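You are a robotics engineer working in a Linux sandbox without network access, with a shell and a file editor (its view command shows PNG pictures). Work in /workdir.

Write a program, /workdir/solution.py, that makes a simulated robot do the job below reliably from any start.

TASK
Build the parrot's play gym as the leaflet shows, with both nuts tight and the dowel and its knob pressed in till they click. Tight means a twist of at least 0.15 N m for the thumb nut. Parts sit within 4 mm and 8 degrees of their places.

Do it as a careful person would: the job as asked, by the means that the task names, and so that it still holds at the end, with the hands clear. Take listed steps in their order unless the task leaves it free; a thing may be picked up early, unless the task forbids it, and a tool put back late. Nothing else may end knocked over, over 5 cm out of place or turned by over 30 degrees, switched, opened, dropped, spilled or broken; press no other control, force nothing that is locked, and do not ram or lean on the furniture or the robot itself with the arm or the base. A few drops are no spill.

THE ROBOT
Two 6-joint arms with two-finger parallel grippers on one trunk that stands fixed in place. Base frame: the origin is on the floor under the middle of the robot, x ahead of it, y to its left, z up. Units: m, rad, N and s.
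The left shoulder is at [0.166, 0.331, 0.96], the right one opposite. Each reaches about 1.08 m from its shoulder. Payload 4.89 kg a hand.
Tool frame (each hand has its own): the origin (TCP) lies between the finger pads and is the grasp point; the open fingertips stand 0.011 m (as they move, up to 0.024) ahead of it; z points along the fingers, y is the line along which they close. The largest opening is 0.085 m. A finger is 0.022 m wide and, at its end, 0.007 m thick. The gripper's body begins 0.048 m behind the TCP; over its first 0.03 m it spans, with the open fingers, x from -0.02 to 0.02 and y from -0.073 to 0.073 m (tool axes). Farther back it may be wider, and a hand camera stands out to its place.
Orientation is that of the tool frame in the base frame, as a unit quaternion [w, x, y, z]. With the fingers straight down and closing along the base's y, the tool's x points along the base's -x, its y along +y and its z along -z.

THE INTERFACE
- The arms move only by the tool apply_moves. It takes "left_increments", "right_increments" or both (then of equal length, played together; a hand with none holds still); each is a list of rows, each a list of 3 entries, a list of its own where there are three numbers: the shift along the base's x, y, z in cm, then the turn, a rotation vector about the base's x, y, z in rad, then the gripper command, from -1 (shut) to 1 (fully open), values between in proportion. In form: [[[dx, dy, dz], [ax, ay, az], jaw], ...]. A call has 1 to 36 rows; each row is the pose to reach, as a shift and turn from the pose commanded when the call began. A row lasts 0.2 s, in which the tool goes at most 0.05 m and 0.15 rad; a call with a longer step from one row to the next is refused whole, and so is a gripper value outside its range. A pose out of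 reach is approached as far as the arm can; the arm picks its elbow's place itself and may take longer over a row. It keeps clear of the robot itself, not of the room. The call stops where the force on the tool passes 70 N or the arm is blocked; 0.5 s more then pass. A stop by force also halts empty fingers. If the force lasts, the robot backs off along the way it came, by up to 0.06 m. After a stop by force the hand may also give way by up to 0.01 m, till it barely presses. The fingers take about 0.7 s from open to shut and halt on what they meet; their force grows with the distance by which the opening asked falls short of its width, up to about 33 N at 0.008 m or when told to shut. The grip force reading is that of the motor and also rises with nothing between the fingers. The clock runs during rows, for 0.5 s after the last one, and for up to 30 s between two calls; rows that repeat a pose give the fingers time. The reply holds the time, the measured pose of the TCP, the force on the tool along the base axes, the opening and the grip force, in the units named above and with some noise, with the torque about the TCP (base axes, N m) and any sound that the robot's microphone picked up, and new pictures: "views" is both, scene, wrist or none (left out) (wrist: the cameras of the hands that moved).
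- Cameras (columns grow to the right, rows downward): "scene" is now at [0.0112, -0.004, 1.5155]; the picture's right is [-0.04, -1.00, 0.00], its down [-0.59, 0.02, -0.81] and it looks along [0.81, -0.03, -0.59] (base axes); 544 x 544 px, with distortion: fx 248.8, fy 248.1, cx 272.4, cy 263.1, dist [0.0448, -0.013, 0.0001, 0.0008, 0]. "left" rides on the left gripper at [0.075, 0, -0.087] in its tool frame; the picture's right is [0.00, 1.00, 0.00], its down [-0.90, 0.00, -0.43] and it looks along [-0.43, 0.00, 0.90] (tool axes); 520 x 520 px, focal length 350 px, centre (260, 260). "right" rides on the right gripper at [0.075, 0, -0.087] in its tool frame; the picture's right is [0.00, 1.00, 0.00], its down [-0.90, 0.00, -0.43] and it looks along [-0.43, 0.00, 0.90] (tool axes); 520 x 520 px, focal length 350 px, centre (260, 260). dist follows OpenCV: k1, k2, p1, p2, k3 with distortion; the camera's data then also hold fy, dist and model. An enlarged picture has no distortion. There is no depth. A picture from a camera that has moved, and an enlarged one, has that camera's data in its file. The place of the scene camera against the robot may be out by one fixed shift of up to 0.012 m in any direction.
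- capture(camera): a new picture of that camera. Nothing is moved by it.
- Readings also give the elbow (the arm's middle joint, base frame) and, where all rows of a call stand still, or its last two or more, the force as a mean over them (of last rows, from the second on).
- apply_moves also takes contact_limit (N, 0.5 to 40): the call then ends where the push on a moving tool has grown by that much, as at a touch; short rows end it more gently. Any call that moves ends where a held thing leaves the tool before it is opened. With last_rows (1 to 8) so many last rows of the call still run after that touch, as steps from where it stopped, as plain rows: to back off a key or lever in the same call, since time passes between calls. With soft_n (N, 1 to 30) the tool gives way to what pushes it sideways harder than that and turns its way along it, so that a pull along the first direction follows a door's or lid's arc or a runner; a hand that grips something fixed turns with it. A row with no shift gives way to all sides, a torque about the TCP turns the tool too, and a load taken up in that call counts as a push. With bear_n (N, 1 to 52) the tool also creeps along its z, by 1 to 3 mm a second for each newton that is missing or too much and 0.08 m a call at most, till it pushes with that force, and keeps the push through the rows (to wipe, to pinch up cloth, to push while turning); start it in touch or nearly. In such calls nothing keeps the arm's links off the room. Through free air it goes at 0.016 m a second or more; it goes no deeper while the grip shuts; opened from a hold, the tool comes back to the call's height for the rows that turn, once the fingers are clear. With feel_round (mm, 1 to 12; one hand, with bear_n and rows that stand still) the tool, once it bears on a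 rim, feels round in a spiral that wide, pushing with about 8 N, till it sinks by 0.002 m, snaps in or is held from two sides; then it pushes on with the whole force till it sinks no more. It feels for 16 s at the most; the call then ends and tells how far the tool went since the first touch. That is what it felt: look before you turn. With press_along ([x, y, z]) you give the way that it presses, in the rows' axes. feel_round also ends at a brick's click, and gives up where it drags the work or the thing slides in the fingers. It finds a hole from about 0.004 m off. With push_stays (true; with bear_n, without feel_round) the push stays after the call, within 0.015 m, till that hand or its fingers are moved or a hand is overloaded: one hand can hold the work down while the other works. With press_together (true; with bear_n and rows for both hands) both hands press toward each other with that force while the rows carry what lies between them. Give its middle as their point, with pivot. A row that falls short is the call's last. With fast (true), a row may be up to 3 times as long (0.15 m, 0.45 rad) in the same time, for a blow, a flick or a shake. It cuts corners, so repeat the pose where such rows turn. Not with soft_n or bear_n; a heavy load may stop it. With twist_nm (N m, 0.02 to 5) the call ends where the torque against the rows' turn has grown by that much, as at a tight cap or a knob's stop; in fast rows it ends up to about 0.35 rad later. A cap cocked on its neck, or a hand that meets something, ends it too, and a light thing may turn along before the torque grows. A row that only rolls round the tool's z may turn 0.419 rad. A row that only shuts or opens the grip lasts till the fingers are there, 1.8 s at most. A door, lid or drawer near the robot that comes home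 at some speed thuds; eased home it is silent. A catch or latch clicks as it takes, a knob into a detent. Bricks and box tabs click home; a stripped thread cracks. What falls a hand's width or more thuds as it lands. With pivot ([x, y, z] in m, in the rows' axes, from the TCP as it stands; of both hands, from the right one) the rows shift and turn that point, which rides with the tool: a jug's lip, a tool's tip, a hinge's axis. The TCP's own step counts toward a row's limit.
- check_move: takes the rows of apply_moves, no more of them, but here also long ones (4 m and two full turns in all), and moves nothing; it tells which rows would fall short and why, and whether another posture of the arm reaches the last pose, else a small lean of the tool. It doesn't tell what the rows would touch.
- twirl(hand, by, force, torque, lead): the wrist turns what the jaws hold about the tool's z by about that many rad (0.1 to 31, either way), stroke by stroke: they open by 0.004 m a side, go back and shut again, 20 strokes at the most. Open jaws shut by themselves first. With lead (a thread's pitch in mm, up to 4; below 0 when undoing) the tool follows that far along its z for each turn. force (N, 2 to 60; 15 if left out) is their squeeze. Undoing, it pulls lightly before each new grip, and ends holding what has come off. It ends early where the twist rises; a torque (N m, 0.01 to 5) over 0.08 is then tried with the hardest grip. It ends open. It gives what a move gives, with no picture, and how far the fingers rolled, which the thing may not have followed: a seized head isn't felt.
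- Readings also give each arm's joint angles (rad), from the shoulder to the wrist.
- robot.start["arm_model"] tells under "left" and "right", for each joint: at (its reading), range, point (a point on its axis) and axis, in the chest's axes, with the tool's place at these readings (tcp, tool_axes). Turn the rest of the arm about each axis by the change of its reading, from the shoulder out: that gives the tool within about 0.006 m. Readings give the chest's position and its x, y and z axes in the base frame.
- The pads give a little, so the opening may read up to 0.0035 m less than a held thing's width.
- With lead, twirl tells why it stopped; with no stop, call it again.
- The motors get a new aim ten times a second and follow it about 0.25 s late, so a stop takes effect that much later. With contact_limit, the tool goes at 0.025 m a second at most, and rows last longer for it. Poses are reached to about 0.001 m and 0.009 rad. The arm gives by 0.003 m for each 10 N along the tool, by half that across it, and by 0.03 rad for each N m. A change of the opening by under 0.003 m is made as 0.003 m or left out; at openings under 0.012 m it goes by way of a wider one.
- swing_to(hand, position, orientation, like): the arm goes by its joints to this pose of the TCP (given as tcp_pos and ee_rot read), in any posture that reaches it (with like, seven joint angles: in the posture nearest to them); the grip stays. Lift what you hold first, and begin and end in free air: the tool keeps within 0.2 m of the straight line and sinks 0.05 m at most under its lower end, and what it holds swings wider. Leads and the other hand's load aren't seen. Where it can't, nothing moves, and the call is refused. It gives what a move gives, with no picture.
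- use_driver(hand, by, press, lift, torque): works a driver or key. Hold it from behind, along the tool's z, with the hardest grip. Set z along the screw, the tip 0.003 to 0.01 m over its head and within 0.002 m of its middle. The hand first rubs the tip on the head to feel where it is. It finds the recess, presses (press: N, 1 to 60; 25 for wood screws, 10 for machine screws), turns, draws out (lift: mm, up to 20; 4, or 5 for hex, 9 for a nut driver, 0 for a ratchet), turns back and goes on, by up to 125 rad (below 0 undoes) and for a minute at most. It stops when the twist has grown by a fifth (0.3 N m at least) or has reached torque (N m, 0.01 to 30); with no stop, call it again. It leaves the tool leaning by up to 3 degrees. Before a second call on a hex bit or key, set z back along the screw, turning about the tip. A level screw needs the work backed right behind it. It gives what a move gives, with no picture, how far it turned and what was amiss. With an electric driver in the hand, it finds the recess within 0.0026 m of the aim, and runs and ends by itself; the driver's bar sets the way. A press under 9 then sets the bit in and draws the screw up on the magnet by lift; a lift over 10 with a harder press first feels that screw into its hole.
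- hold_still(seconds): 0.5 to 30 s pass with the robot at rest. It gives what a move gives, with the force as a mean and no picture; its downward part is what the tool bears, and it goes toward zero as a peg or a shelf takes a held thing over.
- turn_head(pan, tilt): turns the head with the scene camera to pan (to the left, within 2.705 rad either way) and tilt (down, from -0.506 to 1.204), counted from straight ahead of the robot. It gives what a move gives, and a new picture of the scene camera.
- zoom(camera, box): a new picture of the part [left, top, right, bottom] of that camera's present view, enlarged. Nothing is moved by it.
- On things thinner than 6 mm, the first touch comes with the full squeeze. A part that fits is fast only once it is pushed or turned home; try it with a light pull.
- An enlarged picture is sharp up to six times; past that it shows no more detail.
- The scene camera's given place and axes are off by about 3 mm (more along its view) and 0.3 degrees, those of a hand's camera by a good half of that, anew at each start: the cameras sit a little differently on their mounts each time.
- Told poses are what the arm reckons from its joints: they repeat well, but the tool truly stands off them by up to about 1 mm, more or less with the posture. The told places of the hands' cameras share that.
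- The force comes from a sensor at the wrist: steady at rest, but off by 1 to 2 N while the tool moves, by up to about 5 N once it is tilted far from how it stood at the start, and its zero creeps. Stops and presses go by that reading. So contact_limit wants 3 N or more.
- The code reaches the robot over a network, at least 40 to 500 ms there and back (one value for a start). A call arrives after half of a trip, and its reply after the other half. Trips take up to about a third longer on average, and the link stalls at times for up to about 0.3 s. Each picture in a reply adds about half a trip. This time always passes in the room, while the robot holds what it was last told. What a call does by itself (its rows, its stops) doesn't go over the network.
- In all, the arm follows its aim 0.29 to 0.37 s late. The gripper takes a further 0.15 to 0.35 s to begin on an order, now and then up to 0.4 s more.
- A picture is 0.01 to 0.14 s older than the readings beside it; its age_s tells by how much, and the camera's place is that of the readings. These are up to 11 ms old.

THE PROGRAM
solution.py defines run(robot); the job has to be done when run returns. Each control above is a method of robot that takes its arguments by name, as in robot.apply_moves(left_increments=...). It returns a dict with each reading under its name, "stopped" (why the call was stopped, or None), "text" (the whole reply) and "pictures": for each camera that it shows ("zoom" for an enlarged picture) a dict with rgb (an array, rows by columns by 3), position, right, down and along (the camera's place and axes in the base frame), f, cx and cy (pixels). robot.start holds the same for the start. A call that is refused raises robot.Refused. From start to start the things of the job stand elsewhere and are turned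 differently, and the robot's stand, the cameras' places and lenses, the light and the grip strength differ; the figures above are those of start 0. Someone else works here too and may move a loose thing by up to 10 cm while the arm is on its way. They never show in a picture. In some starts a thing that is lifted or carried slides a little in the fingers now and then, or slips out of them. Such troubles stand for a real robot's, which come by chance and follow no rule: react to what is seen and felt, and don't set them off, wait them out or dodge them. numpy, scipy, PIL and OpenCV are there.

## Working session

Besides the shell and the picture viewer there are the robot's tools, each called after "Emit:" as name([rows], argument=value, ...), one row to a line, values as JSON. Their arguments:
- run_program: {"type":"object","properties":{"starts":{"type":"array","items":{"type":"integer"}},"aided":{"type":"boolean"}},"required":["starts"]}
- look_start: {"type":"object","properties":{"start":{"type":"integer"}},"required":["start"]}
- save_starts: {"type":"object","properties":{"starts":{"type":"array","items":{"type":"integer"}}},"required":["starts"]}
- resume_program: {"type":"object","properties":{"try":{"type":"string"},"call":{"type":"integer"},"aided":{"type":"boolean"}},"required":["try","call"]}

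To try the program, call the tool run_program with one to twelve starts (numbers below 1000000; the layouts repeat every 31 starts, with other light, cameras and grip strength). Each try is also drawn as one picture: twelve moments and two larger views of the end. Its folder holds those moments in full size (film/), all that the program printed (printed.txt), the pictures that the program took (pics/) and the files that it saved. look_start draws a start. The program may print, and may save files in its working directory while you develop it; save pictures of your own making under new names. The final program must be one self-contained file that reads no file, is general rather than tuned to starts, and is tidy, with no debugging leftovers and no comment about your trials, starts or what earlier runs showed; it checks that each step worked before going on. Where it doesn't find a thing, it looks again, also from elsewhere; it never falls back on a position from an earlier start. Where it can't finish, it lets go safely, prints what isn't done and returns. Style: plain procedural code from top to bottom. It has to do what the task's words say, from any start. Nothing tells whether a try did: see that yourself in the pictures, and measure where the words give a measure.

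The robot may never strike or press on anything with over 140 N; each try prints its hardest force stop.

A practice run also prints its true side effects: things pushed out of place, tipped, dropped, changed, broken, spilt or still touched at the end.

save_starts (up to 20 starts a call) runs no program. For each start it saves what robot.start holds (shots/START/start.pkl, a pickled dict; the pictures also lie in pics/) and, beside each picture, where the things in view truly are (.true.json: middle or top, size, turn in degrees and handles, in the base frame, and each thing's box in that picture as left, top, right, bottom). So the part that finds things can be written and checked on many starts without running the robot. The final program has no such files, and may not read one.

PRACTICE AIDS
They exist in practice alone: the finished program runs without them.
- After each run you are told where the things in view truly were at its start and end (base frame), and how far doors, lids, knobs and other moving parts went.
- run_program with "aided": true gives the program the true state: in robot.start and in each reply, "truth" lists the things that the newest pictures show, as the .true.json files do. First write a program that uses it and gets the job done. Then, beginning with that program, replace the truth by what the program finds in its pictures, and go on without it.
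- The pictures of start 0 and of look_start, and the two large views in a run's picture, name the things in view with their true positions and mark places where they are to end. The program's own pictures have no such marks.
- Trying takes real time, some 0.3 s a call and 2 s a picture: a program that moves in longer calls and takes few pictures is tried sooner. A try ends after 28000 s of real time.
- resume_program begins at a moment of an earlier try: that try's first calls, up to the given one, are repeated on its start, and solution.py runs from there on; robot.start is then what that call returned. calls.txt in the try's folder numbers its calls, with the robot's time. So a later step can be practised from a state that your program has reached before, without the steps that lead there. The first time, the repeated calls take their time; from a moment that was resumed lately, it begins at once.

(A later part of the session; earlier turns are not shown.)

```bash
cd /workdir && cat src/30_vision.py src/40_motion.py
```

```text
# ---------------------------------------------------------------- fitting shapes to pictures

def project(view, points):
    """Pixels and depths of points."""
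    p = (np.asarray(points, float) - view["T"][:3, 3]) @ view["T"][:3, :3]
    depth = np.maximum(p[..., 2], 1e-3)
    return p[..., :2] / depth[..., None] * view["f"] + view["centre"], depth


def on_level(view, pixels, z):
    """Where the rays through these pixels meet the level z."""
    xy = (np.asarray(pixels, float) - view["centre"]) / view["f"]
    rays = np.concatenate([xy, np.ones_like(xy[..., :1])], -1) @ view["T"][:3, :3].T
    return view["T"][:3, 3] + rays * ((z - view["T"][2, 3]) / np.minimum(rays[..., 2], -1e-3))[..., None]


def in_sight(view, points, others, margin=4):
    """Which points lie in the picture with none of the other solids before them."""
    pixels, _ = project(view, points)
    height, width = view["rgb"].shape[:2]
    seen = ((pixels > margin) & (pixels < [width - margin, height - margin])).all(1)
    eye = view["T"][:3, 3]
    for shape, T, grow in list(others) + view["before"]:
        middle = apply(T, shape["middle"])
        ray = points - eye
        share = np.clip(ray @ (middle - eye) / (ray * ray).sum(1), 0, 1)
        near = seen & (np.linalg.norm(eye + share[:, None] * ray - middle, axis=1) < shape["size"] + grow)
        if near.any():
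            back = inverse(T)
            seen[near] = ~hidden(shape, apply(back, points[near]), apply(back, eye), grow=grow)
    return seen


def outline(shape, T, view, others=()):
    """The shape's edges as the view should show them: points, pixels, normals, and which are its rim."""
    eye = apply(inverse(T), view["T"][:3, 3])
    to_eye = unit(eye - shape["points"])
    front_a, front_b = [(shape[face] * to_eye).sum(1) for face in ("face_a", "face_b")]
    rim = (front_a > 0) != (front_b > 0)
    keep = rim | (~shape["smooth"] & (np.minimum(front_a, front_b) > 0.12) & (shape["radius"] == 0))
    across = unit(np.cross(shape["tangent"], to_eye))
    across *= np.where((across * (shape["face_a"] + shape["face_b"])).sum(1) < 0, -1, 1)[:, None]
    keep &= np.abs((shape["tangent"] * to_eye).sum(1)) < 0.97
    points = (shape["points"] + shape["radius"][:, None] * across)[keep]
    clear = ~hidden(shape, points, eye, shape["owner"][keep], -0.1 * MM)
    points = apply(T, points)
    clear &= in_sight(view, points, others)
    points = points[clear]
    pixels, depth = project(view, points)
    run = unit(project(view, points + 1e-4 * shape["tangent"][keep][clear] @ T[:3, :3].T)[0] - pixels)
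    return dict(points=points, pixels=pixels, normals=run[:, ::-1] * [1, -1], scale=view["f"] / depth,
                rim=(rim & (shape["owner"] >= 0))[keep][clear])


def contrast(change, colour):
    """A change of colour as it counts for an edge: shade counts less than hue."""
    level = np.linalg.norm(colour, axis=-1, keepdims=True) + 1e-3
    shade = (change * colour).sum(-1, keepdims=True) * colour / level ** 2
    return (0.5 * shade + 1.6 * (change - shade)) / (level + 40)


def blurred(view, sigma):
    key = ("blur", max(0.7, round(sigma * 2) / 2))
    if key not in view:
        view[key] = cv2.GaussianBlur(view["rgb"].astype(np.float32), (0, 0), key[1])
    return view[key], key[1]


def edge_offsets(view, edges, reach):
    """For each edge sample: how far along its normal (m) the picture's edge lies, and how sure that is."""
    if not len(edges["points"]):
        return np.zeros(0), np.zeros(0)
    scale = np.median(edges["scale"])
    image, sigma = blurred(view, min(0.2 * reach * scale, 2.5))
    half = max(reach * scale, 2.0)
    steps = np.arange(-int(half * 2) - 3, int(half * 2) + 4) * 0.5
    line = edges["pixels"][:, None] + steps[None, :, None] * edges["normals"][:, None]
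    side = (edges["normals"][:, ::-1] * [1, -1])[:, None] * max(1.0, 0.6 * MM * scale)
    profile = sum(cv2.remap(image, (line + k * side).astype(np.float32), None, cv2.INTER_LINEAR,
                            borderMode=cv2.BORDER_REPLICATE) for k in (-1, 0, 1)) / 3
    colour = profile.mean(1, keepdims=True)
    strength = np.linalg.norm(contrast(profile[:, 4:] - profile[:, :-4], colour), axis=2) * np.hypot(sigma, 1.3)
    left, mid, right = strength[:, :-2], strength[:, 1:-1], strength[:, 2:]
    steps = steps[3:-3]
    worth = np.where((mid >= left) & (mid > right), mid, 0) * np.exp(-0.5 * (steps / half) ** 2)
    rows, best = np.arange(len(worth)), worth.argmax(1)
    a, b, c = left[rows, best], mid[rows, best], right[rows, best]
    offset = steps[best] + 0.25 * (a - c) / np.minimum(a - 2 * b + c, -1e-9)
    sure = np.clip((worth[rows, best] - 0.015) / 0.05, 0, 1)
    return np.where(sure > 0, offset, 0) / edges["scale"], sure


def pixel_rates(view, points, moves, about):
    """How the points' pixels run with each move (a shift and a turn about a point)."""
    start = project(view, points)[0]
    return np.stack([project(view, points + 1e-5 * (move[:3] + np.cross(move[3:], points - about)))[0] - start
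                     for move in moves], -1) / 1e-5


def moved(T, moves, amounts, about):
    total = amounts @ moves
    return shifted(turned(T, total[3:], about), total[:3])


def edge_rates(view, edges, moves, about):
    """How far each edge sample runs along its normal with each move."""
    return np.einsum("ni,nik->nk", edges["normals"] / edges["scale"][:, None],
                     pixel_rates(view, edges["points"], moves, about))


def edge_terms(view, edges, reach):
    """The offsets of the picture's edges within a reach (mm), their weights and their slack."""
    offsets, sure = edge_offsets(view, edges, reach * MM)
    return offsets, sure * np.where(edges["rim"], 1, 0.7), np.maximum(0.35 * reach * MM, 0.7 / edges["scale"])


def robust_step(rates, offsets, sure, slack, trust, amounts):
    """The step that best explains the offsets, strays counting little; and which of them it explains."""
    step = np.zeros(len(trust))
    for _ in range(6):
        weight = sure / (1 + ((offsets - rates @ step) / slack) ** 2) ** 2 / (0.8 * MM) ** 2
        step = np.linalg.solve(rates.T @ (weight[:, None] * rates) + np.diag(trust ** -2.0),
                               rates.T @ (weight * offsets) - amounts / trust ** 2)
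    return step, (sure > 0.2) & (np.abs(offsets - rates @ step) < np.maximum(0.5 * MM, 1.5 * slack))


def refine(shape, T, views, moves, others=(), trust=None, reaches=(2.0, 1.2, 0.7, 0.5)):
    """Slide the shape along the moves till its edges lie on the pictures'.

    trust gives, for each move, how far (m or rad) the first pose is expected to be out.
    Returns the pose, the share of its edges that were found, and how many were looked for."""
    about, amounts, start = apply(T, shape["middle"]), np.zeros(len(moves)), T
    trust = np.full(len(moves), 0.2) if trust is None else np.asarray(trust)
    for reach in reaches:
        outlines = [(view, outline(shape, T, view, others)) for view in views]
        if sum(len(edges["points"]) for _, edges in outlines) < 8:
            return T, 0.0, 0
        terms = [(edge_rates(view, edges, moves, about), *edge_terms(view, edges, reach)) for view, edges in outlines]
        step, hits = robust_step(*map(np.concatenate, zip(*terms)), trust, amounts)
        amounts += step
        T = moved(start, moves, amounts, about)
    return T, hits.mean(), len(hits)


def edge_maps(view, sigma):
    """How strongly each pixel looks like an edge, for eight directions."""
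    key = ("edges", max(1.0, round(sigma * 2) / 2))
    if key not in view:
        image, fine = blurred(view, 0.5 * key[1])
        gx, gy = [contrast(cv2.Sobel(image, -1, k, 1 - k) / 4, image) * np.hypot(fine, 1.3) for k in (1, 0)]
        xx, xy, yy = (gx * gx).sum(2), (gx * gy).sum(2), (gy * gy).sum(2)
        angles = np.arange(8) * np.pi / 8
        power = [np.sqrt(np.abs(np.cos(a) ** 2 * xx + np.sin(2 * a) * xy + np.sin(a) ** 2 * yy)) for a in angles]
        view[key] = np.array([cv2.GaussianBlur(np.clip((power[k] - 1.5 * power[k - 4]) / 0.09, 0, 1)
                                               .astype(np.float32), (0, 0), 0.6 * key[1]) for k in range(8)])
    return view[key]


def search(shape, guesses, view, moves, spans, step, others=(), keep=3):
    """The best poses among the guesses, each tried on a grid of moves (spans and step in m)."""
    levers = [1.0 if np.any(move[:3]) else shape["size"] for move in moves]
    axes = [np.arange(-np.ceil(s / step), np.ceil(s / step) + 1) * step / l for s, l in zip(spans, levers)]
    grid = np.stack(np.meshgrid(*axes, indexing="ij"), -1).reshape(-1, len(moves))
    results = []
    for T in guesses:
        edges = outline(shape, T, view, others)
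        if len(edges["points"]) < 8:
            continue
        few = np.linspace(0, len(edges["points"]) - 1, min(len(edges["points"]), 160)).astype(int)
        about = apply(T, shape["middle"])
        maps = edge_maps(view, step * view["f"] / project(view, about)[1])
        rates = pixel_rates(view, edges["points"][few], moves, about).astype(np.float32)
        spots = (edges["pixels"][few, :, None] + 0.5 + rates @ grid.T.astype(np.float32)).astype(int)
        way = np.round(np.arctan2(*edges["normals"][few].T[::-1]) * 8 / np.pi).astype(int) % 8
        score = maps[way[:, None], spots[:, 1].clip(0, maps.shape[1] - 1),
                     spots[:, 0].clip(0, maps.shape[2] - 1)].sum(0) / (len(few) + 10)
        results.append((score.max(), moved(T, moves, grid[score.argmax()], about)))
    return [T for _, T in sorted(results, key=lambda r: -r[0])[:keep]]


# ---------------------------------------------------------------- the arms

def call(action, **arguments):
    reply = getattr(JOB["robot"], action)(**arguments)
    if "left_tcp_pos" in reply:
        JOB["reading"] = reply
    return reply


def other(hand):
    return HANDS[hand == "left"]


def reading(hand, what):
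    return np.array(JOB["reading"][f"{hand}_{what}"], float)


def tool(hand):
    w, x, y, z = reading(hand, "ee_rot")
    return pose(reading(hand, "tcp_pos"), Rotation.from_quat([x, y, z, w]).as_rotvec())


def pointing(xyz, yaw=0.0, pitch=0.0):
    """A tool pose with the fingers down, tipped forward by pitch and swung left by yaw (degrees)."""
    return pose(xyz) @ spin(Z, yaw) @ spin(Y, 180 - pitch)


PARKED = {"left": pointing((0.42, 0.55, 1.12)), "right": pointing((0.42, -0.55, 1.12))}


def wrist_frame(hand, place, fingers):
    """For tool places and finger directions: the wrist's middle, the arm's plane and its fifth axis."""
    side = 1 if hand == "left" else -1
    wrist = place - 0.242 * fingers
    dx, dy = wrist[..., 0] - 0.06, wrist[..., 1] - 0.42 * side
    angle = np.arctan2(dy, dx) + side * np.arcsin(np.minimum(0.134 / np.hypot(dx, dy), 1))
    across = np.stack([-np.sin(angle), np.cos(angle), 0 * angle], -1)
    return wrist, across, unit(np.cross(fingers, across))


def posture(hand, T):
    """How the arm stands at tool poses T: its stretch, its last joint and where its links lie."""
    side = 1 if hand == "left" else -1
    fingers, back = T[..., :3, 2], -T[..., :3, 0]
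    wrist, across, fifth = wrist_frame(hand, T[..., :3, 3], fingers)
    shoulder, knuckle = np.array([0.06, 0.42 * side, 0.96]), wrist - 0.1 * fifth
    span = knuckle + 0.134 * side * across - shoulder
    stretch = np.linalg.norm(span, axis=-1)
    roll = np.arctan2((np.cross(fifth, back) * fingers).sum(-1), (fifth * back).sum(-1))
    on_span = (stretch ** 2 + 0.425 ** 2 - 0.392 ** 2) / (2 * stretch)
    elbow = (shoulder + unit(span) * on_span[..., None]
             + unit(np.cross(span, across)) * np.sqrt(np.maximum(0.425 ** 2 - on_span ** 2, 0))[..., None])
    forearm = unit(shoulder + span - elbow)
    fit = ((stretch > 0.24) & (np.abs((fingers * across).sum(-1)) < 0.88) & (np.abs(roll) < 2.97)
           & ((forearm * fifth).sum(-1) > -0.75) & ((forearm * fingers).sum(-1) > -0.6))
    return dict(stretch=np.where(fit, stretch, 9.0), roll=roll,
                chain=[wrist + 0.09 * fingers, wrist, knuckle, shoulder + span, elbow])


def in_reach(hand, T):
    return posture(hand, T)["stretch"] < MAX_STRETCH


def rolled(hand, place, fingers, roll):
    """The tool pose with this place, finger direction and angle of the last joint."""
    fifth = wrist_frame(hand, place, fingers)[2]
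    x = -(fifth * np.cos(roll) + np.cross(fingers, fifth) * np.sin(roll))
    return frame(x, np.cross(fingers, x), fingers, place)


def gap_between(A, B):
    """The distance between two poses, in rows."""
    return max(np.linalg.norm(A[:3, 3] - B[:3, 3]) / 0.04, np.linalg.norm(turn_between(A, B)) / 0.13)


def line(A, B, step=0.04):
    """Poses on the straight way from A to B, A left out."""
    shift, turn = B[:3, 3] - A[:3, 3], turn_between(A, B)
    count = int(max(np.linalg.norm(shift) / step, gap_between(A, B))) + 1
    return [shifted(turned(A, turn * k / count, A[:3, 3]), shift * k / count) for k in range(1, count + 1)]


def sweep(hand, A, B):
    """Poses from A to B, A left out, with the last joint turning evenly and so within its range."""
    rolls = [posture(hand, T)["roll"] for T in (A, B)]
    count = int(max(gap_between(A, B), abs(rolls[1] - rolls[0]) / 0.13)) + 1
    while True:
        poses = [rolled(hand, A[:3, 3] * (1 - t) + B[:3, 3] * t, unit(A[:3, 2] * (1 - t) + B[:3, 2] * t),
                        rolls[0] * (1 - t) + rolls[1] * t) for t in np.arange(1, count + 1) / count]
        worst = max(map(gap_between, [A] + poses, poses))
        if worst < 1.1 or count > 150:
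            return poses
        count = int(count * worst) + 1


def held_by(hand):
    return next((name for name, thing in THINGS.items() if thing["hand"] == hand), None)


def check_hold(hand):
    """Bring the held thing's pose up to date; if it has left the fingers, say so."""
    name = held_by(hand)
    if name is None:
        return
    thing = THINGS[name]
    thing["T"] = tool(hand) @ thing["in_hand"]
    if reading(hand, "opening") < 0.45 * thing["width"]:
        thing.update(hand=None, last=thing["T"], T=None, fell=True)
        JOB["jaw"][hand] = 0.0
        raise Mishap(f"the {name} has slipped out of the fingers")


def play(hand, poses, **options):
    """Run through tool poses; returns why the arm stopped early, or None."""
    jaw = float(np.clip(2 * JOB["jaw"][hand] / FULL_OPENING - 1, -1, 1))
    for first in range(0, len(poses), 35):
        aim, part = JOB["aim"][hand], poses[first:first + 35]
        rows = [[(100 * (T[:3, 3] - aim[:3, 3])).tolist(), turn_between(aim, T).tolist(), jaw] for T in part]
        reply = call("apply_moves", **{hand + "_increments": rows}, **options)
        JOB["aim"][hand] = tool(hand) if reply["stopped"] else part[-1]
        check_hold(hand)
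        if reply["stopped"]:
            return reply["stopped"]
    return None


def glide(hand, poses):
    """Run through poses in free air and come to rest at the last."""
    JOB["aim"][hand] = tool(hand)
    stopped = play(hand, poses + poses[-1:])
    if stopped:
        raise Mishap(f"the {hand} arm was stopped: {stopped}")


def go_straight(hand, T, step=0.02):
    glide(hand, line(tool(hand), T, step))


def set_jaw(hand, opening):
    JOB["jaw"][hand] = opening
    play(hand, [JOB["aim"][hand]])


# ---------------------------------------------------------------- clearance and routes

def solids(skip=()):
    """All that stands about, as (shape, pose, margin)."""
    return [(thing["shape"], thing["T"], 0.0) for name, thing in THINGS.items()
            if thing["T"] is not None and thing["hand"] is None and name not in skip]


def settle(name, T):
    """Give a thing its new pose; what stands on it goes along."""
    change = T @ inverse(THINGS[name]["T"])
    for thing in THINGS.values():
        if thing["on"] == name and thing["T"] is not None:
            thing["T"] = change @ thing["T"]
    THINGS[name]["T"] = T


def near_depth(shape, T, points, limit):
    """How far the nearest of the points lies outside the shape, up to a limit."""
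    points = (points - T[:3, 3]) @ T[:3, :3]
    points = points[((points > shape["low"] - limit) & (points < shape["high"] + limit)).all(1)]
    return min(limit, depth_outside(shape, points).min()) if len(points) else limit


def room(shape, T, others, limit):
    """The shape's clearance from the other solids, up to a limit."""
    skin, middle = apply(T, shape["skin"]), apply(T, shape["middle"])
    low, high = skin.min(0) - limit, skin.max(0) + limit
    for solid, U, _ in others:
        if np.linalg.norm(apply(U, solid["middle"]) - middle) < shape["size"] + solid["size"] + limit:
            cloud = apply(U, solid["cloud"])
            if (cloud.max(0) > low).all() and (cloud.min(0) < high).all():
                limit = near_depth(solid, U, skin, limit)
                if limit > 0:
                    limit = near_depth(shape, T, apply(U, solid["skin"]), limit)
                if limit <= 0:
                    break
    return limit


def link_balls(hand, T):
    chain = posture(hand, T)["chain"]
    return np.vstack([np.linspace(a, b, 8 if b is chain[-1] else 3) for a, b in zip(chain, chain[1:])])


def hand_room(hand, T, opening, others, limit=0.02, load=None):
    """The clearance of the arm, the hand and its load (shape, pose in the hand) at the tool pose T."""
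    balls = link_balls(hand, T)
    other_arm = np.vstack([link_balls(other(hand), PARKED[other(hand)]), PARKED[other(hand)][:3, 3]])
    limit = min(limit, balls[:, 2].min() - LINK_RADIUS - JOB["table"],
                balls[:, 1].min() - LINK_RADIUS - JOB["right end"],
                np.linalg.norm(balls[:, None] - other_arm, axis=2).min() - 3 * LINK_RADIUS)
    for shape, U, _ in others:
        if np.linalg.norm(balls - apply(U, shape["middle"]), axis=1).min() < shape["size"] + LINK_RADIUS + limit:
            limit = near_depth(shape, U, balls, limit + LINK_RADIUS) - LINK_RADIUS
    pads, body = hand_shapes(in_mm(opening))
    for shape, U in [(pads, T), (body, T)] + ([(load[0], T @ load[1])] if load else []):
        if limit > 0:
            limit = room(shape, U, others, limit)
    return min(limit, apply(T, body["cloud"])[:, 2].min() - JOB["table"] + 2 * MM)


def drawn_in(hand, T):
    """The pose T, drawn towards the shoulder as far as its reach asks."""
    towards = unit([0.06 - T[0, 3], (0.42 if hand == "left" else -0.42) - T[1, 3], 0])
    for distance in np.arange(0, 0.3, 0.01):
        if posture(hand, shifted(T, towards * distance))["stretch"] < MAX_STRETCH - 0.01:
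            return shifted(T, towards * distance)
    return T


def route(hand, goal):
    """Poses that lead to the goal clear of all that is known, or None."""
    start, others, name = tool(hand), solids(), held_by(hand)
    load = (THINGS[name]["shape"], THINGS[name]["in_hand"]) if name else None
    opening = float(reading(hand, "opening"))

    def spare(T, limit):
        floor = [apply(T @ U, shape["cloud"])[:, 2].min() - JOB["table"]
                 for shape, U in [(hand_shapes(0)[0], np.eye(4))] + ([load] if load else [])]
        return min(hand_room(hand, T, opening, others, limit, load), *floor)

    ends = [(T[:3, 3], spare(T, 0.02) - 1.5 * MM) for T in (start, goal)]
    most = max(MAX_STRETCH + 0.005, posture(hand, start)["stretch"] + 0.002)

    def clear(poses):
        if posture(hand, np.array(poses))["stretch"].max() > most:
            return False
        dense = [T for A, B in zip([start] + poses, poses) for T in line(A, B, 0.015)]
        for k in np.argsort(np.arange(len(dense)) * 0.618 % 1):
            need = min(0.016, *[own + 0.1 * np.linalg.norm(dense[k][:3, 3] - end) for end, own in ends])
            if spare(dense[k], 0.017) < need:
                return False
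        return True

    def raised(T, z):
        return drawn_in(hand, shifted(T, Z * max(0.0, z - T[2, 3])))

    lowest = min(start[2, 3], goal[2, 3])
    plans = [[]] + [[raised(start, z), raised(goal, z)] for z in np.arange(lowest + 0.02, 1.22, 0.03)]
    luck = np.random.default_rng(0)
    for _ in range(80):
        a, b = [raised(shifted(T, luck.uniform([-0.12, -0.08, 0], [0.02, 0.08, 0])), T[2, 3] + luck.uniform(0, 0.25))
                for T in (start, goal)]
        middle = pointing((a[:3, 3] + b[:3, 3]) / 2 + luck.uniform([-0.2, -0.1, 0], [0, 0.1, 0.1]), 0, 20)
        plans.append([a, drawn_in(hand, middle), b] if luck.random() < 0.4 else [a, b])
    for plan in plans:
        stops = [start] + plan + [goal]
        poses = [T for A, B in zip(stops, stops[1:]) if gap_between(A, B) > 1e-3 or B is goal
                 for T in sweep(hand, A, B)]
        if clear(poses):
            return poses
    return None


def travel(hand, goal):
    if goal is not PARKED[hand]:
        park(other(hand))
    poses = route(hand, goal)
    if poses is None:
        raise Mishap(f"the {hand} arm finds no clear way")
    glide(hand, poses)


def park(hand):
    if gap_between(tool(hand), PARKED[hand]) > 0.5:
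        travel(hand, PARKED[hand])
```

```bash
cd /workdir && cat src/50_finding.py src/60_survey.py
```

```text
# ---------------------------------------------------------------- taking pictures

TINTS = {"table": (0, 0), "wood": (0.37, -0.17), "red": (1.1, 0.07), "yellow": (0.33, -0.66), "green": (-0.3, -0.35),
         "blue": (-0.16, 0.62), "purple": (0.52, 0.68), "orange": (0.76, -0.45),
         "grey": (0.19, 0.12)}       # log(red / green) and log(blue / green), less those of the table top


def told_pose(picture):
    axes = np.c_[picture["right"], picture["down"], picture["along"]]
    return pose(picture["position"], Rotation.from_matrix(axes).as_rotvec())


def as_view(camera, picture):
    view = dict(camera=camera, rgb=picture["rgb"], f=picture["f"], told=told_pose(picture), before=[],
                centre=np.array([picture["cx"], picture["cy"]]) - 0.5)
    view["T"] = view["told"] @ JOB["correction"][camera]
    if camera in HANDS:
        view["tool"] = view["told"] @ inverse(JOB["mount"][camera])
        pads, body = hand_shapes(in_mm(reading(camera, "opening")), False)
        view["before"] = [(pads, view["tool"], 1.2 * MM), (body, view["tool"], 1.5 * MM)]
    return view


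def lens(camera, T=None):
    """The camera's whole view, without a picture; for a hand's camera, as from the tool pose T."""
    picture = JOB["lens"][camera]
    view = as_view(camera, picture)
    if camera in HANDS:
        T = tool(camera) if T is None else T
        view.update(T=T @ JOB["mount"][camera] @ JOB["correction"][camera],
                    before=[(shape, T, grow) for shape, _, grow in view["before"]])
    return view


def look(camera, points=None, margin=0.012):
    """A picture of these points, enlarged as far as they allow."""
    whole = lens(camera)
    size = whole["rgb"].shape[0]
    if points is None:
        return as_view(camera, call("capture", camera=camera)["pictures"][camera])
    pixels, depth = project(whole, points)
    pad = margin * whole["f"] / np.median(depth)
    low, high = np.clip(pixels.min(0) - pad, 0, size), np.clip(pixels.max(0) + pad, 0, size)
    width = int(np.clip((high - low).max(), size / 5.5, size - 2))
    left, top = np.clip((low + high - width) / 2, 0, size - width).astype(int).tolist()
    return as_view(camera, call("zoom", camera=camera, box=[left, top, left + width, top + width])["pictures"]["zoom"])


def viewpoint(hand, target, distance, yaw, pitch):
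    """The tool pose from which the hand's camera has the target just clear of the fingers."""
    T = pointing((0, 0, 0), yaw, pitch)
    return shifted(T, target - apply(T @ JOB["mount"][hand], distance * unit([0, -0.12, 1])))


def tints(view):
    """The index into TINTS of each pixel, and its brightness against the table's."""
    if "tints" not in view:
        logs = np.log(blurred(view, 0.7)[0] + 4)
        values = np.dstack([logs[..., 0] - logs[..., 1], logs[..., 2] - logs[..., 1], logs.max(2)])
        green = (values[..., 0] < -0.08) & (values[..., 0] > -0.4) & (values[..., 1] < 0.03) & (values[..., 1] > -0.3)
        if green.mean() > 0.12 or view["camera"] not in JOB["table tint"]:
            JOB["table tint"][view["camera"]] = np.median(values[green], 0) if green.any() else [-0.2, -0.13, 4.55]
        values -= JOB["table tint"][view["camera"]]
        apart = np.stack([np.hypot(values[..., 0] - a, values[..., 1] - b) for a, b in TINTS.values()])
        view["tints"], view["off tint"] = (apart.argmin(0), values[..., 2]), apart.min(0)
    return view["tints"]


def painted(view, colour, within=9.0):
    """Which pixels have this colour."""
    index, light = tints(view)
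    mask = index == list(TINTS).index("grey" if colour in ("white", "steel") else colour)
    mask &= view["off tint"] < within
    if colour == "white":
        return mask & (light > 0.3)
    return mask & (light > -0.75) if colour == "steel" else mask


def silhouette(view, shape, T):
    mask = np.zeros(view["rgb"].shape[:2], np.uint8)
    for corners in shape["corners"]:
        pixels, depth = project(view, apply(T, corners))
        if depth.min() > 0.02:
            cv2.fillConvexPoly(mask, cv2.convexHull(np.round(pixels).astype(np.int32)), 1)
    return mask > 0


def colour_share(view, thing, T, others):
    """How much of the thing is in sight at this pose, and how much of that has its colour."""
    points = apply(T, 0.85 * thing["shape"]["skin"] + 0.15 * thing["shape"]["cores"])
    points = points[::1 + len(points) // 300]
    seen = in_sight(view, points, others)
    if not seen.any():
        return 0.0, 0.0
    u, v = np.round(project(view, points[seen])[0]).astype(int).T
    return seen.mean(), painted(view, thing["colour"])[v, u].mean()


# ---------------------------------------------------------------- finding things

def resting(thing, upright_only=False):
    """The ways in which the thing can lie on a level at the origin, with the turn that repeats each."""
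    ways = []
    for T, period in KINDS[thing["kind"]]["rests"][:1 if upright_only else None]:
        cloud = apply(T, thing["shape"]["cloud"])
        ways.append((shifted(T, [*-(cloud.min(0) + cloud.max(0))[:2] / 2, -cloud[:, 2].min()]), period))
    return ways


def level_under(points):
    """The height of the table, or of the board that lies on it, at these places."""
    level = np.full(np.shape(points)[:-1], JOB["table"])
    for board in (THINGS["base"], THINGS["rack"]):
        if board["T"] is not None:
            high = shapes()[board["kind"]]["high"]
            over = (np.abs(apply(inverse(board["T"]), points)[..., :2]) < high[:2]).all(-1)
            level = np.where(over, JOB["table"] + high[2], level)
    return level


def likeness(name, T, view, moves=FLAT_MOVES, trust=None):
    """Fit the thing from this pose; returns the pose and how well the picture bears it out (0 to 1)."""
    thing, others = THINGS[name], solids([name])
    others = [solid for solid in others if solid[0]["size"] > 0.06
              or np.linalg.norm(apply(solid[1], solid[0]["middle"]) - apply(T, thing["shape"]["middle"])) > 0.012]
    T, share, count = refine(thing["shape"], T, [view], moves, others, trust)
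    in_view, coloured = colour_share(view, thing, T, others)
    if count < 15 or in_view < 0.2:
        return T, 0.0
    return T, share * min(1.0, coloured / KINDS[thing["kind"]]["tinted"]) * min(1.0, 0.6 + in_view)


def find_in(view, name):
    """Search the whole view for a thing; returns its likeliest pose and likeness."""
    thing, others = THINGS[name], solids([name])
    shape, mask, upright_only = thing["shape"], painted(view, thing["colour"]), not thing["fell"]
    for other_name, known in THINGS.items():
        lies_on = not upright_only and other_name in ("base", "rack")
        if other_name != name and known["T"] is not None and not lies_on and (
                known["colour"] == thing["colour"] or known["kind"] in ("leaflet", "cup", "nut")):
            mask = mask & ~(cv2.dilate(silhouette(view, known["shape"], known["T"]).astype(np.uint8), np.ones((7, 7))) > 0)
    mask = cv2.morphologyEx(mask.astype(np.uint8), cv2.MORPH_OPEN, np.ones((3, 3)))
    count, blobs, stats, _ = cv2.connectedComponentsWithStats(cv2.morphologyEx(mask, cv2.MORPH_CLOSE, np.ones((5, 5))))
    best = (None, 0.0)
    for blob in 1 + np.argsort(-stats[1:, 4])[:8]:
        pixels = np.argwhere(blobs == blob)[:, ::-1]
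        level = level_under(on_level(view, pixels.mean(0), JOB["table"] + 0.025))
        for rest, period in resting(thing, upright_only):
            spots = on_level(view, pixels, level + apply(rest, shape["middle"])[2])
            middle = (spots.min(0) + spots.max(0)) / 2
            scale = view["f"] / project(view, middle)[1]
            if not on_table(middle) or len(pixels) < 0.12 * KINDS[thing["kind"]]["area"] * (scale * MM) ** 2:
                continue
            extent = np.ptp(spots, axis=0)[:2] / 2
            spans = np.minimum(np.abs(extent.max() - shape["size"]) + 0.15 * shape["size"] + 0.008, 0.2) * np.ones(2)
            step = float(np.clip(shape["size"] / 25, 1.5 * MM, 4 * MM))
            yaws = np.arange(0, period, np.degrees(2 * step / shape["size"])) if period else [0]
            guesses = [pose([*middle[:2], level]) @ spin(Z, yaw) @ rest for yaw in yaws]
            for T in search(shape, guesses, view, MOVES[:2], spans, step, others):
                T = refine(shape, T, [view], FLAT_MOVES, others, reaches=(2 * step / MM, step / MM))[0]
                best = max(best, likeness(name, T, view), key=lambda found: found[1])
    return best


def on_table(point, margin=0.0):
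    return cv2.pointPolygonTest(JOB["table outline"], (float(point[0]), float(point[1])), True) > margin


# ---------------------------------------------------------------- the first look round

def add_thing(name, kind_name, colour, shape=None, **more):
    THINGS[name] = dict(kind=kind_name, colour=colour, shape=shape or shapes()[kind_name], T=None, last=None,
                        hand=None, on="rack" if name in RACK_PLACES else None, fell=False, done=False, **more)


def set_up(robot):
    JOB.clear()
    THINGS.clear()
    start = robot.start
    JOB.update({"robot": robot, "reading": start, "lens": start["pictures"], "table": TABLE_GUESS, "table tint": {},
                "correction": {camera: np.eye(4) for camera in CAMERAS}, "right end": -2.0, "sounds": []})
    JOB["aim"] = {hand: tool(hand) for hand in HANDS}
    JOB["jaw"] = {hand: FULL_OPENING for hand in HANDS}
    JOB["mount"] = {hand: inverse(tool(hand)) @ told_pose(start["pictures"][hand]) for hand in HANDS}
    add_thing("base", "base", "wood")
    for name, kind_name, colour, seat, mates, entry in leaflet_steps():
        add_thing(name, kind_name, colour, seat=pose((seat + BASE_TOP * Z) * MM), mates=mates, entry=entry * MM)
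    add_thing("rack", "rack", "wood", loaded_rack())


def largest_patch(mask):
    """The corners of the convex hull of the mask's largest patch, or None."""
    mask = cv2.morphologyEx(mask.astype(np.uint8), cv2.MORPH_OPEN, np.ones((3, 3)))
    patches = cv2.findContours(mask, cv2.RETR_EXTERNAL, cv2.CHAIN_APPROX_SIMPLE)[0]
    return cv2.convexHull(max(patches, key=cv2.contourArea)) if patches else None


def find_table():
    """Find the table top's outline; returns a view of all of it."""
    view = look("scene", box((0.5, 1.4), (-0.8, 0.8), [JOB["table"]]))
    top = painted(view, "table", 0.12) & (tints(view)[1] > -0.7)
    hull = largest_patch(cv2.morphologyEx(top.astype(np.uint8), cv2.MORPH_CLOSE, np.ones((5, 5))))
    if hull is None:
        raise Mishap("no table is in sight")
    JOB["table outline"] = on_level(view, hull[:, 0], JOB["table"])[:, :2].astype(np.float32)
    JOB["right end"] = JOB["table outline"][:, 1].min() - 0.15
    return view


def find_leaflet(view):
    """Enter the leaflet, and the room behind it where its stand is, as a thing to keep clear of."""
    corners = project(view, np.c_[JOB["table outline"], np.full(len(JOB["table outline"]), JOB["table"])])[0]
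    over_table = cv2.fillConvexPoly(np.zeros(view["rgb"].shape[:2], np.uint8), corners.astype(np.int32), 1)
    paper = painted(view, "white") & (cv2.erode(over_table, np.ones((11, 11))) > 0)
    hull = largest_patch(cv2.morphologyEx(paper.astype(np.uint8), cv2.MORPH_CLOSE, np.ones((7, 7))))
    if hull is None or cv2.contourArea(hull) < 300:
        return
    spots = on_level(view, hull[:, 0], JOB["table"])
    feet = np.array([spots[(spots @ [2, s, 0]).argmin()] for s in (1, -1)])
    across = unit(feet[1] - feet[0])
    back = np.cross(across, Z)
    T = frame(back, across, Z, feet.mean(0))
    half = np.linalg.norm(feet[1] - feet[0]) / MM / 2 + 8
    add_thing("leaflet", "leaflet", "white", make_shape(
        [slab([(-6, 0), (-6, 8), (150, 275), (260, 275), (260, 0)], (-half, half), [0, 2, 1])], spacing=50, mesh=15))
    THINGS["leaflet"]["T"] = T


def table_tiles():
    """Enlarged scene pictures that cover the table between them."""
    low, high = JOB["table outline"].min(0), JOB["table outline"].max(0)
    for y in np.linspace(low[1] + 0.24, high[1] - 0.24, 3):
        yield look("scene", box((low[0], high[0] - 0.15), (y - 0.24, y + 0.24), [JOB["table"]]))


def find_board(name, overview):
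    """Find the base or the rack, first roughly and then in an enlarged picture."""
    board = THINGS[name]
    for view in itertools.chain([overview], table_tiles()):
        T = find_in(view, name)[0]
        if T is not None:
            close = look("scene", apply(T, box((-0.14, 0.14), (-0.18, 0.18), (0, 0.15 if name == "rack" else 0))))
            T, score = find_in(close, name)
            if score > 0.3:
                board["T"] = T
                return close
    raise Mishap(f"the {name} is not to be seen")


def loaded_rack():
    """The rack and all that stands in it as one shape."""
    return make_shape([corners / MM for corners in shapes()["rack"]["corners"]]
                      + [corners / MM + [*place, RACK_TOP] for name, place in RACK_PLACES.items()
                         if THINGS[name]["on"] == "rack" for corners in THINGS[name]["shape"]["corners"]], spacing=4, mesh=10)


def calibrate(views):
    """Fit the base's pose and the cameras' true seats to pictures of the base from several sides."""
    base, others = THINGS["base"], solids(["base"])
    base_moves = MOVES[[0, 1, 2, 5]]
    seat_trust = {camera: [10 * MM if camera == "scene" else 2 * MM] * 3 + [0.005] * 3 for camera in CAMERAS}
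    trust = np.r_[[0.1] * 4, np.ravel([seat_trust[camera] for camera in CAMERAS]), [0.3 * MM] * 3 * len(views)]
    amounts, start = np.zeros(len(trust)), base["T"]
    for reach in (4, 2.5, 1.5, 1, 0.7, 0.5):
        terms = []
        for k, view in enumerate(views):
            seat, own = 4 + 6 * CAMERAS.index(view["camera"]), 22 + 3 * k
            axes = np.kron(np.eye(2), view["T"][:3, :3].T)
            if reach == 4:
                edges = outline(base["shape"], view["base"], view, others)
            else:
                edges = outline(base["shape"], base["T"], view, others)
            offsets, sure, slack = edge_terms(view, edges, reach)
            rates = np.zeros((len(offsets), len(trust)))
            rates[:, :4] = edge_rates(view, edges, base_moves, start[:3, 3])
            rates[:, seat:seat + 6] = -edge_rates(view, edges, axes, view["T"][:3, 3])
            rates[:, own:own + 3] = -edge_rates(view, edges, MOVES[:3], start[:3, 3])
            if reach == 4:
                offsets = offsets + rates[:, :4] @ [*(view["base"] - start)[:3, 3], turn_between(start, view["base"])[2]]
            terms.append((rates, offsets, sure * (0.02 if view["camera"] == "scene" else 0.2), slack * (10 if reach == 4 else 1)))
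        amounts += robust_step(*map(np.concatenate, zip(*terms)), trust, amounts)[0]
        base["T"] = moved(start, base_moves, amounts[:4], start[:3, 3])
        for k, camera in enumerate(CAMERAS):
            JOB["correction"][camera] = pose(amounts[4 + 6 * k:7 + 6 * k], amounts[7 + 6 * k:10 + 6 * k])
        for k, view in enumerate(views):
            view["T"] = shifted(view["told"] @ JOB["correction"][view["camera"]], amounts[22 + 3 * k:25 + 3 * k])
    JOB["table"] = base["T"][2, 3]


def view_base(hand):
    """Pictures of the base's near part, with the hand turned several ways."""
    side, base, views = 1 if hand == "left" else -1, THINGS["base"], []
    for yaw, pitch, distance in ((-60, 0, 0.26), (30, 10, 0.2), (130, -25, 0.26), (-20, 15, 0.16)):
        target = apply(base["T"], np.array([-40, 60 * side, BASE_TOP]) * MM)
        bearing = np.degrees(np.arctan2(target[1] - 0.42 * side, target[0] - 0.06))
        for farther in (0, 0.04, 0.08, 0.12, 0.18):
            T = drawn_in(hand, viewpoint(hand, target, distance + farther, bearing + yaw * side, pitch))
            if in_reach(hand, T) and hand_room(hand, T, FULL_OPENING, solids(), 0.04) >= 0.04 and route(hand, T):
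                travel(hand, T)
                view = look(hand)
                T = search(base["shape"], [base["T"]], view, FLAT_MOVES, [0.024, 0.024, 0.004], 2 * MM, solids(["base"]))
                if T:
                    view["base"], share, _ = refine(base["shape"], T[0], [view], MOVES[[0, 1, 2, 5]], solids(["base"]),
                                                    reaches=(4, 2.5, 1.5, 1))
                    views += [view] * bool(share > 0.4)
                break
    if len(views) < 2:
        raise Mishap(f"the {hand} hand's camera does not make out the base")
    return views


def survey():
    """Find the table, the boards and the parts, and learn how the cameras truly sit."""
    for hand in HANDS:
        above = shifted(tool(hand), Z * max(0.0, PARKED[hand][2, 3] - tool(hand)[2, 3]))
        glide(hand, line(tool(hand), above) + sweep(hand, above, PARKED[hand]))
    JOB["lens"] = dict(JOB["lens"], scene=call("turn_head", pan=0.0, tilt=0.72)["pictures"]["scene"])
    overview = find_table()
    find_leaflet(overview)
    base_view = find_board("base", overview)
    base_view["base"] = THINGS["base"]["T"]
    rack_view = find_board("rack", overview)
    calibrate([base_view] + view_base("right") + view_base("left"))
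    park("left")
    for view in (overview, rack_view):
        view["T"] = view["told"] @ JOB["correction"]["scene"]
    find_table()
    find_leaflet(overview)
    rack = THINGS["rack"]
    rack["T"] = None
    rack.update(T=find_in(rack_view, "rack")[0], shape=shapes()["rack"])
    for name, place in RACK_PLACES.items():
        THINGS[name]["T"] = rack["T"] @ pose(np.array([*place, RACK_TOP]) * MM)
    find_loose_parts()


def find_loose_parts():
    tiles = list(table_tiles())
    for name in sorted(THINGS, key=lambda name: THINGS[name]["kind"] == "nut"):
        if THINGS[name]["T"] is None:
            T, score = max((find_in(view, name) for view in tiles), key=lambda found: found[1])
            if score > FOUND:
                THINGS[name]["T"] = T
    nuts = [THINGS["left nut"], THINGS["right nut"]]
    if all(nut["T"] is not None for nut in nuts) and nuts[0]["T"][1, 3] < nuts[1]["T"][1, 3]:
        nuts[0]["T"], nuts[1]["T"] = nuts[1]["T"], nuts[0]["T"]
```

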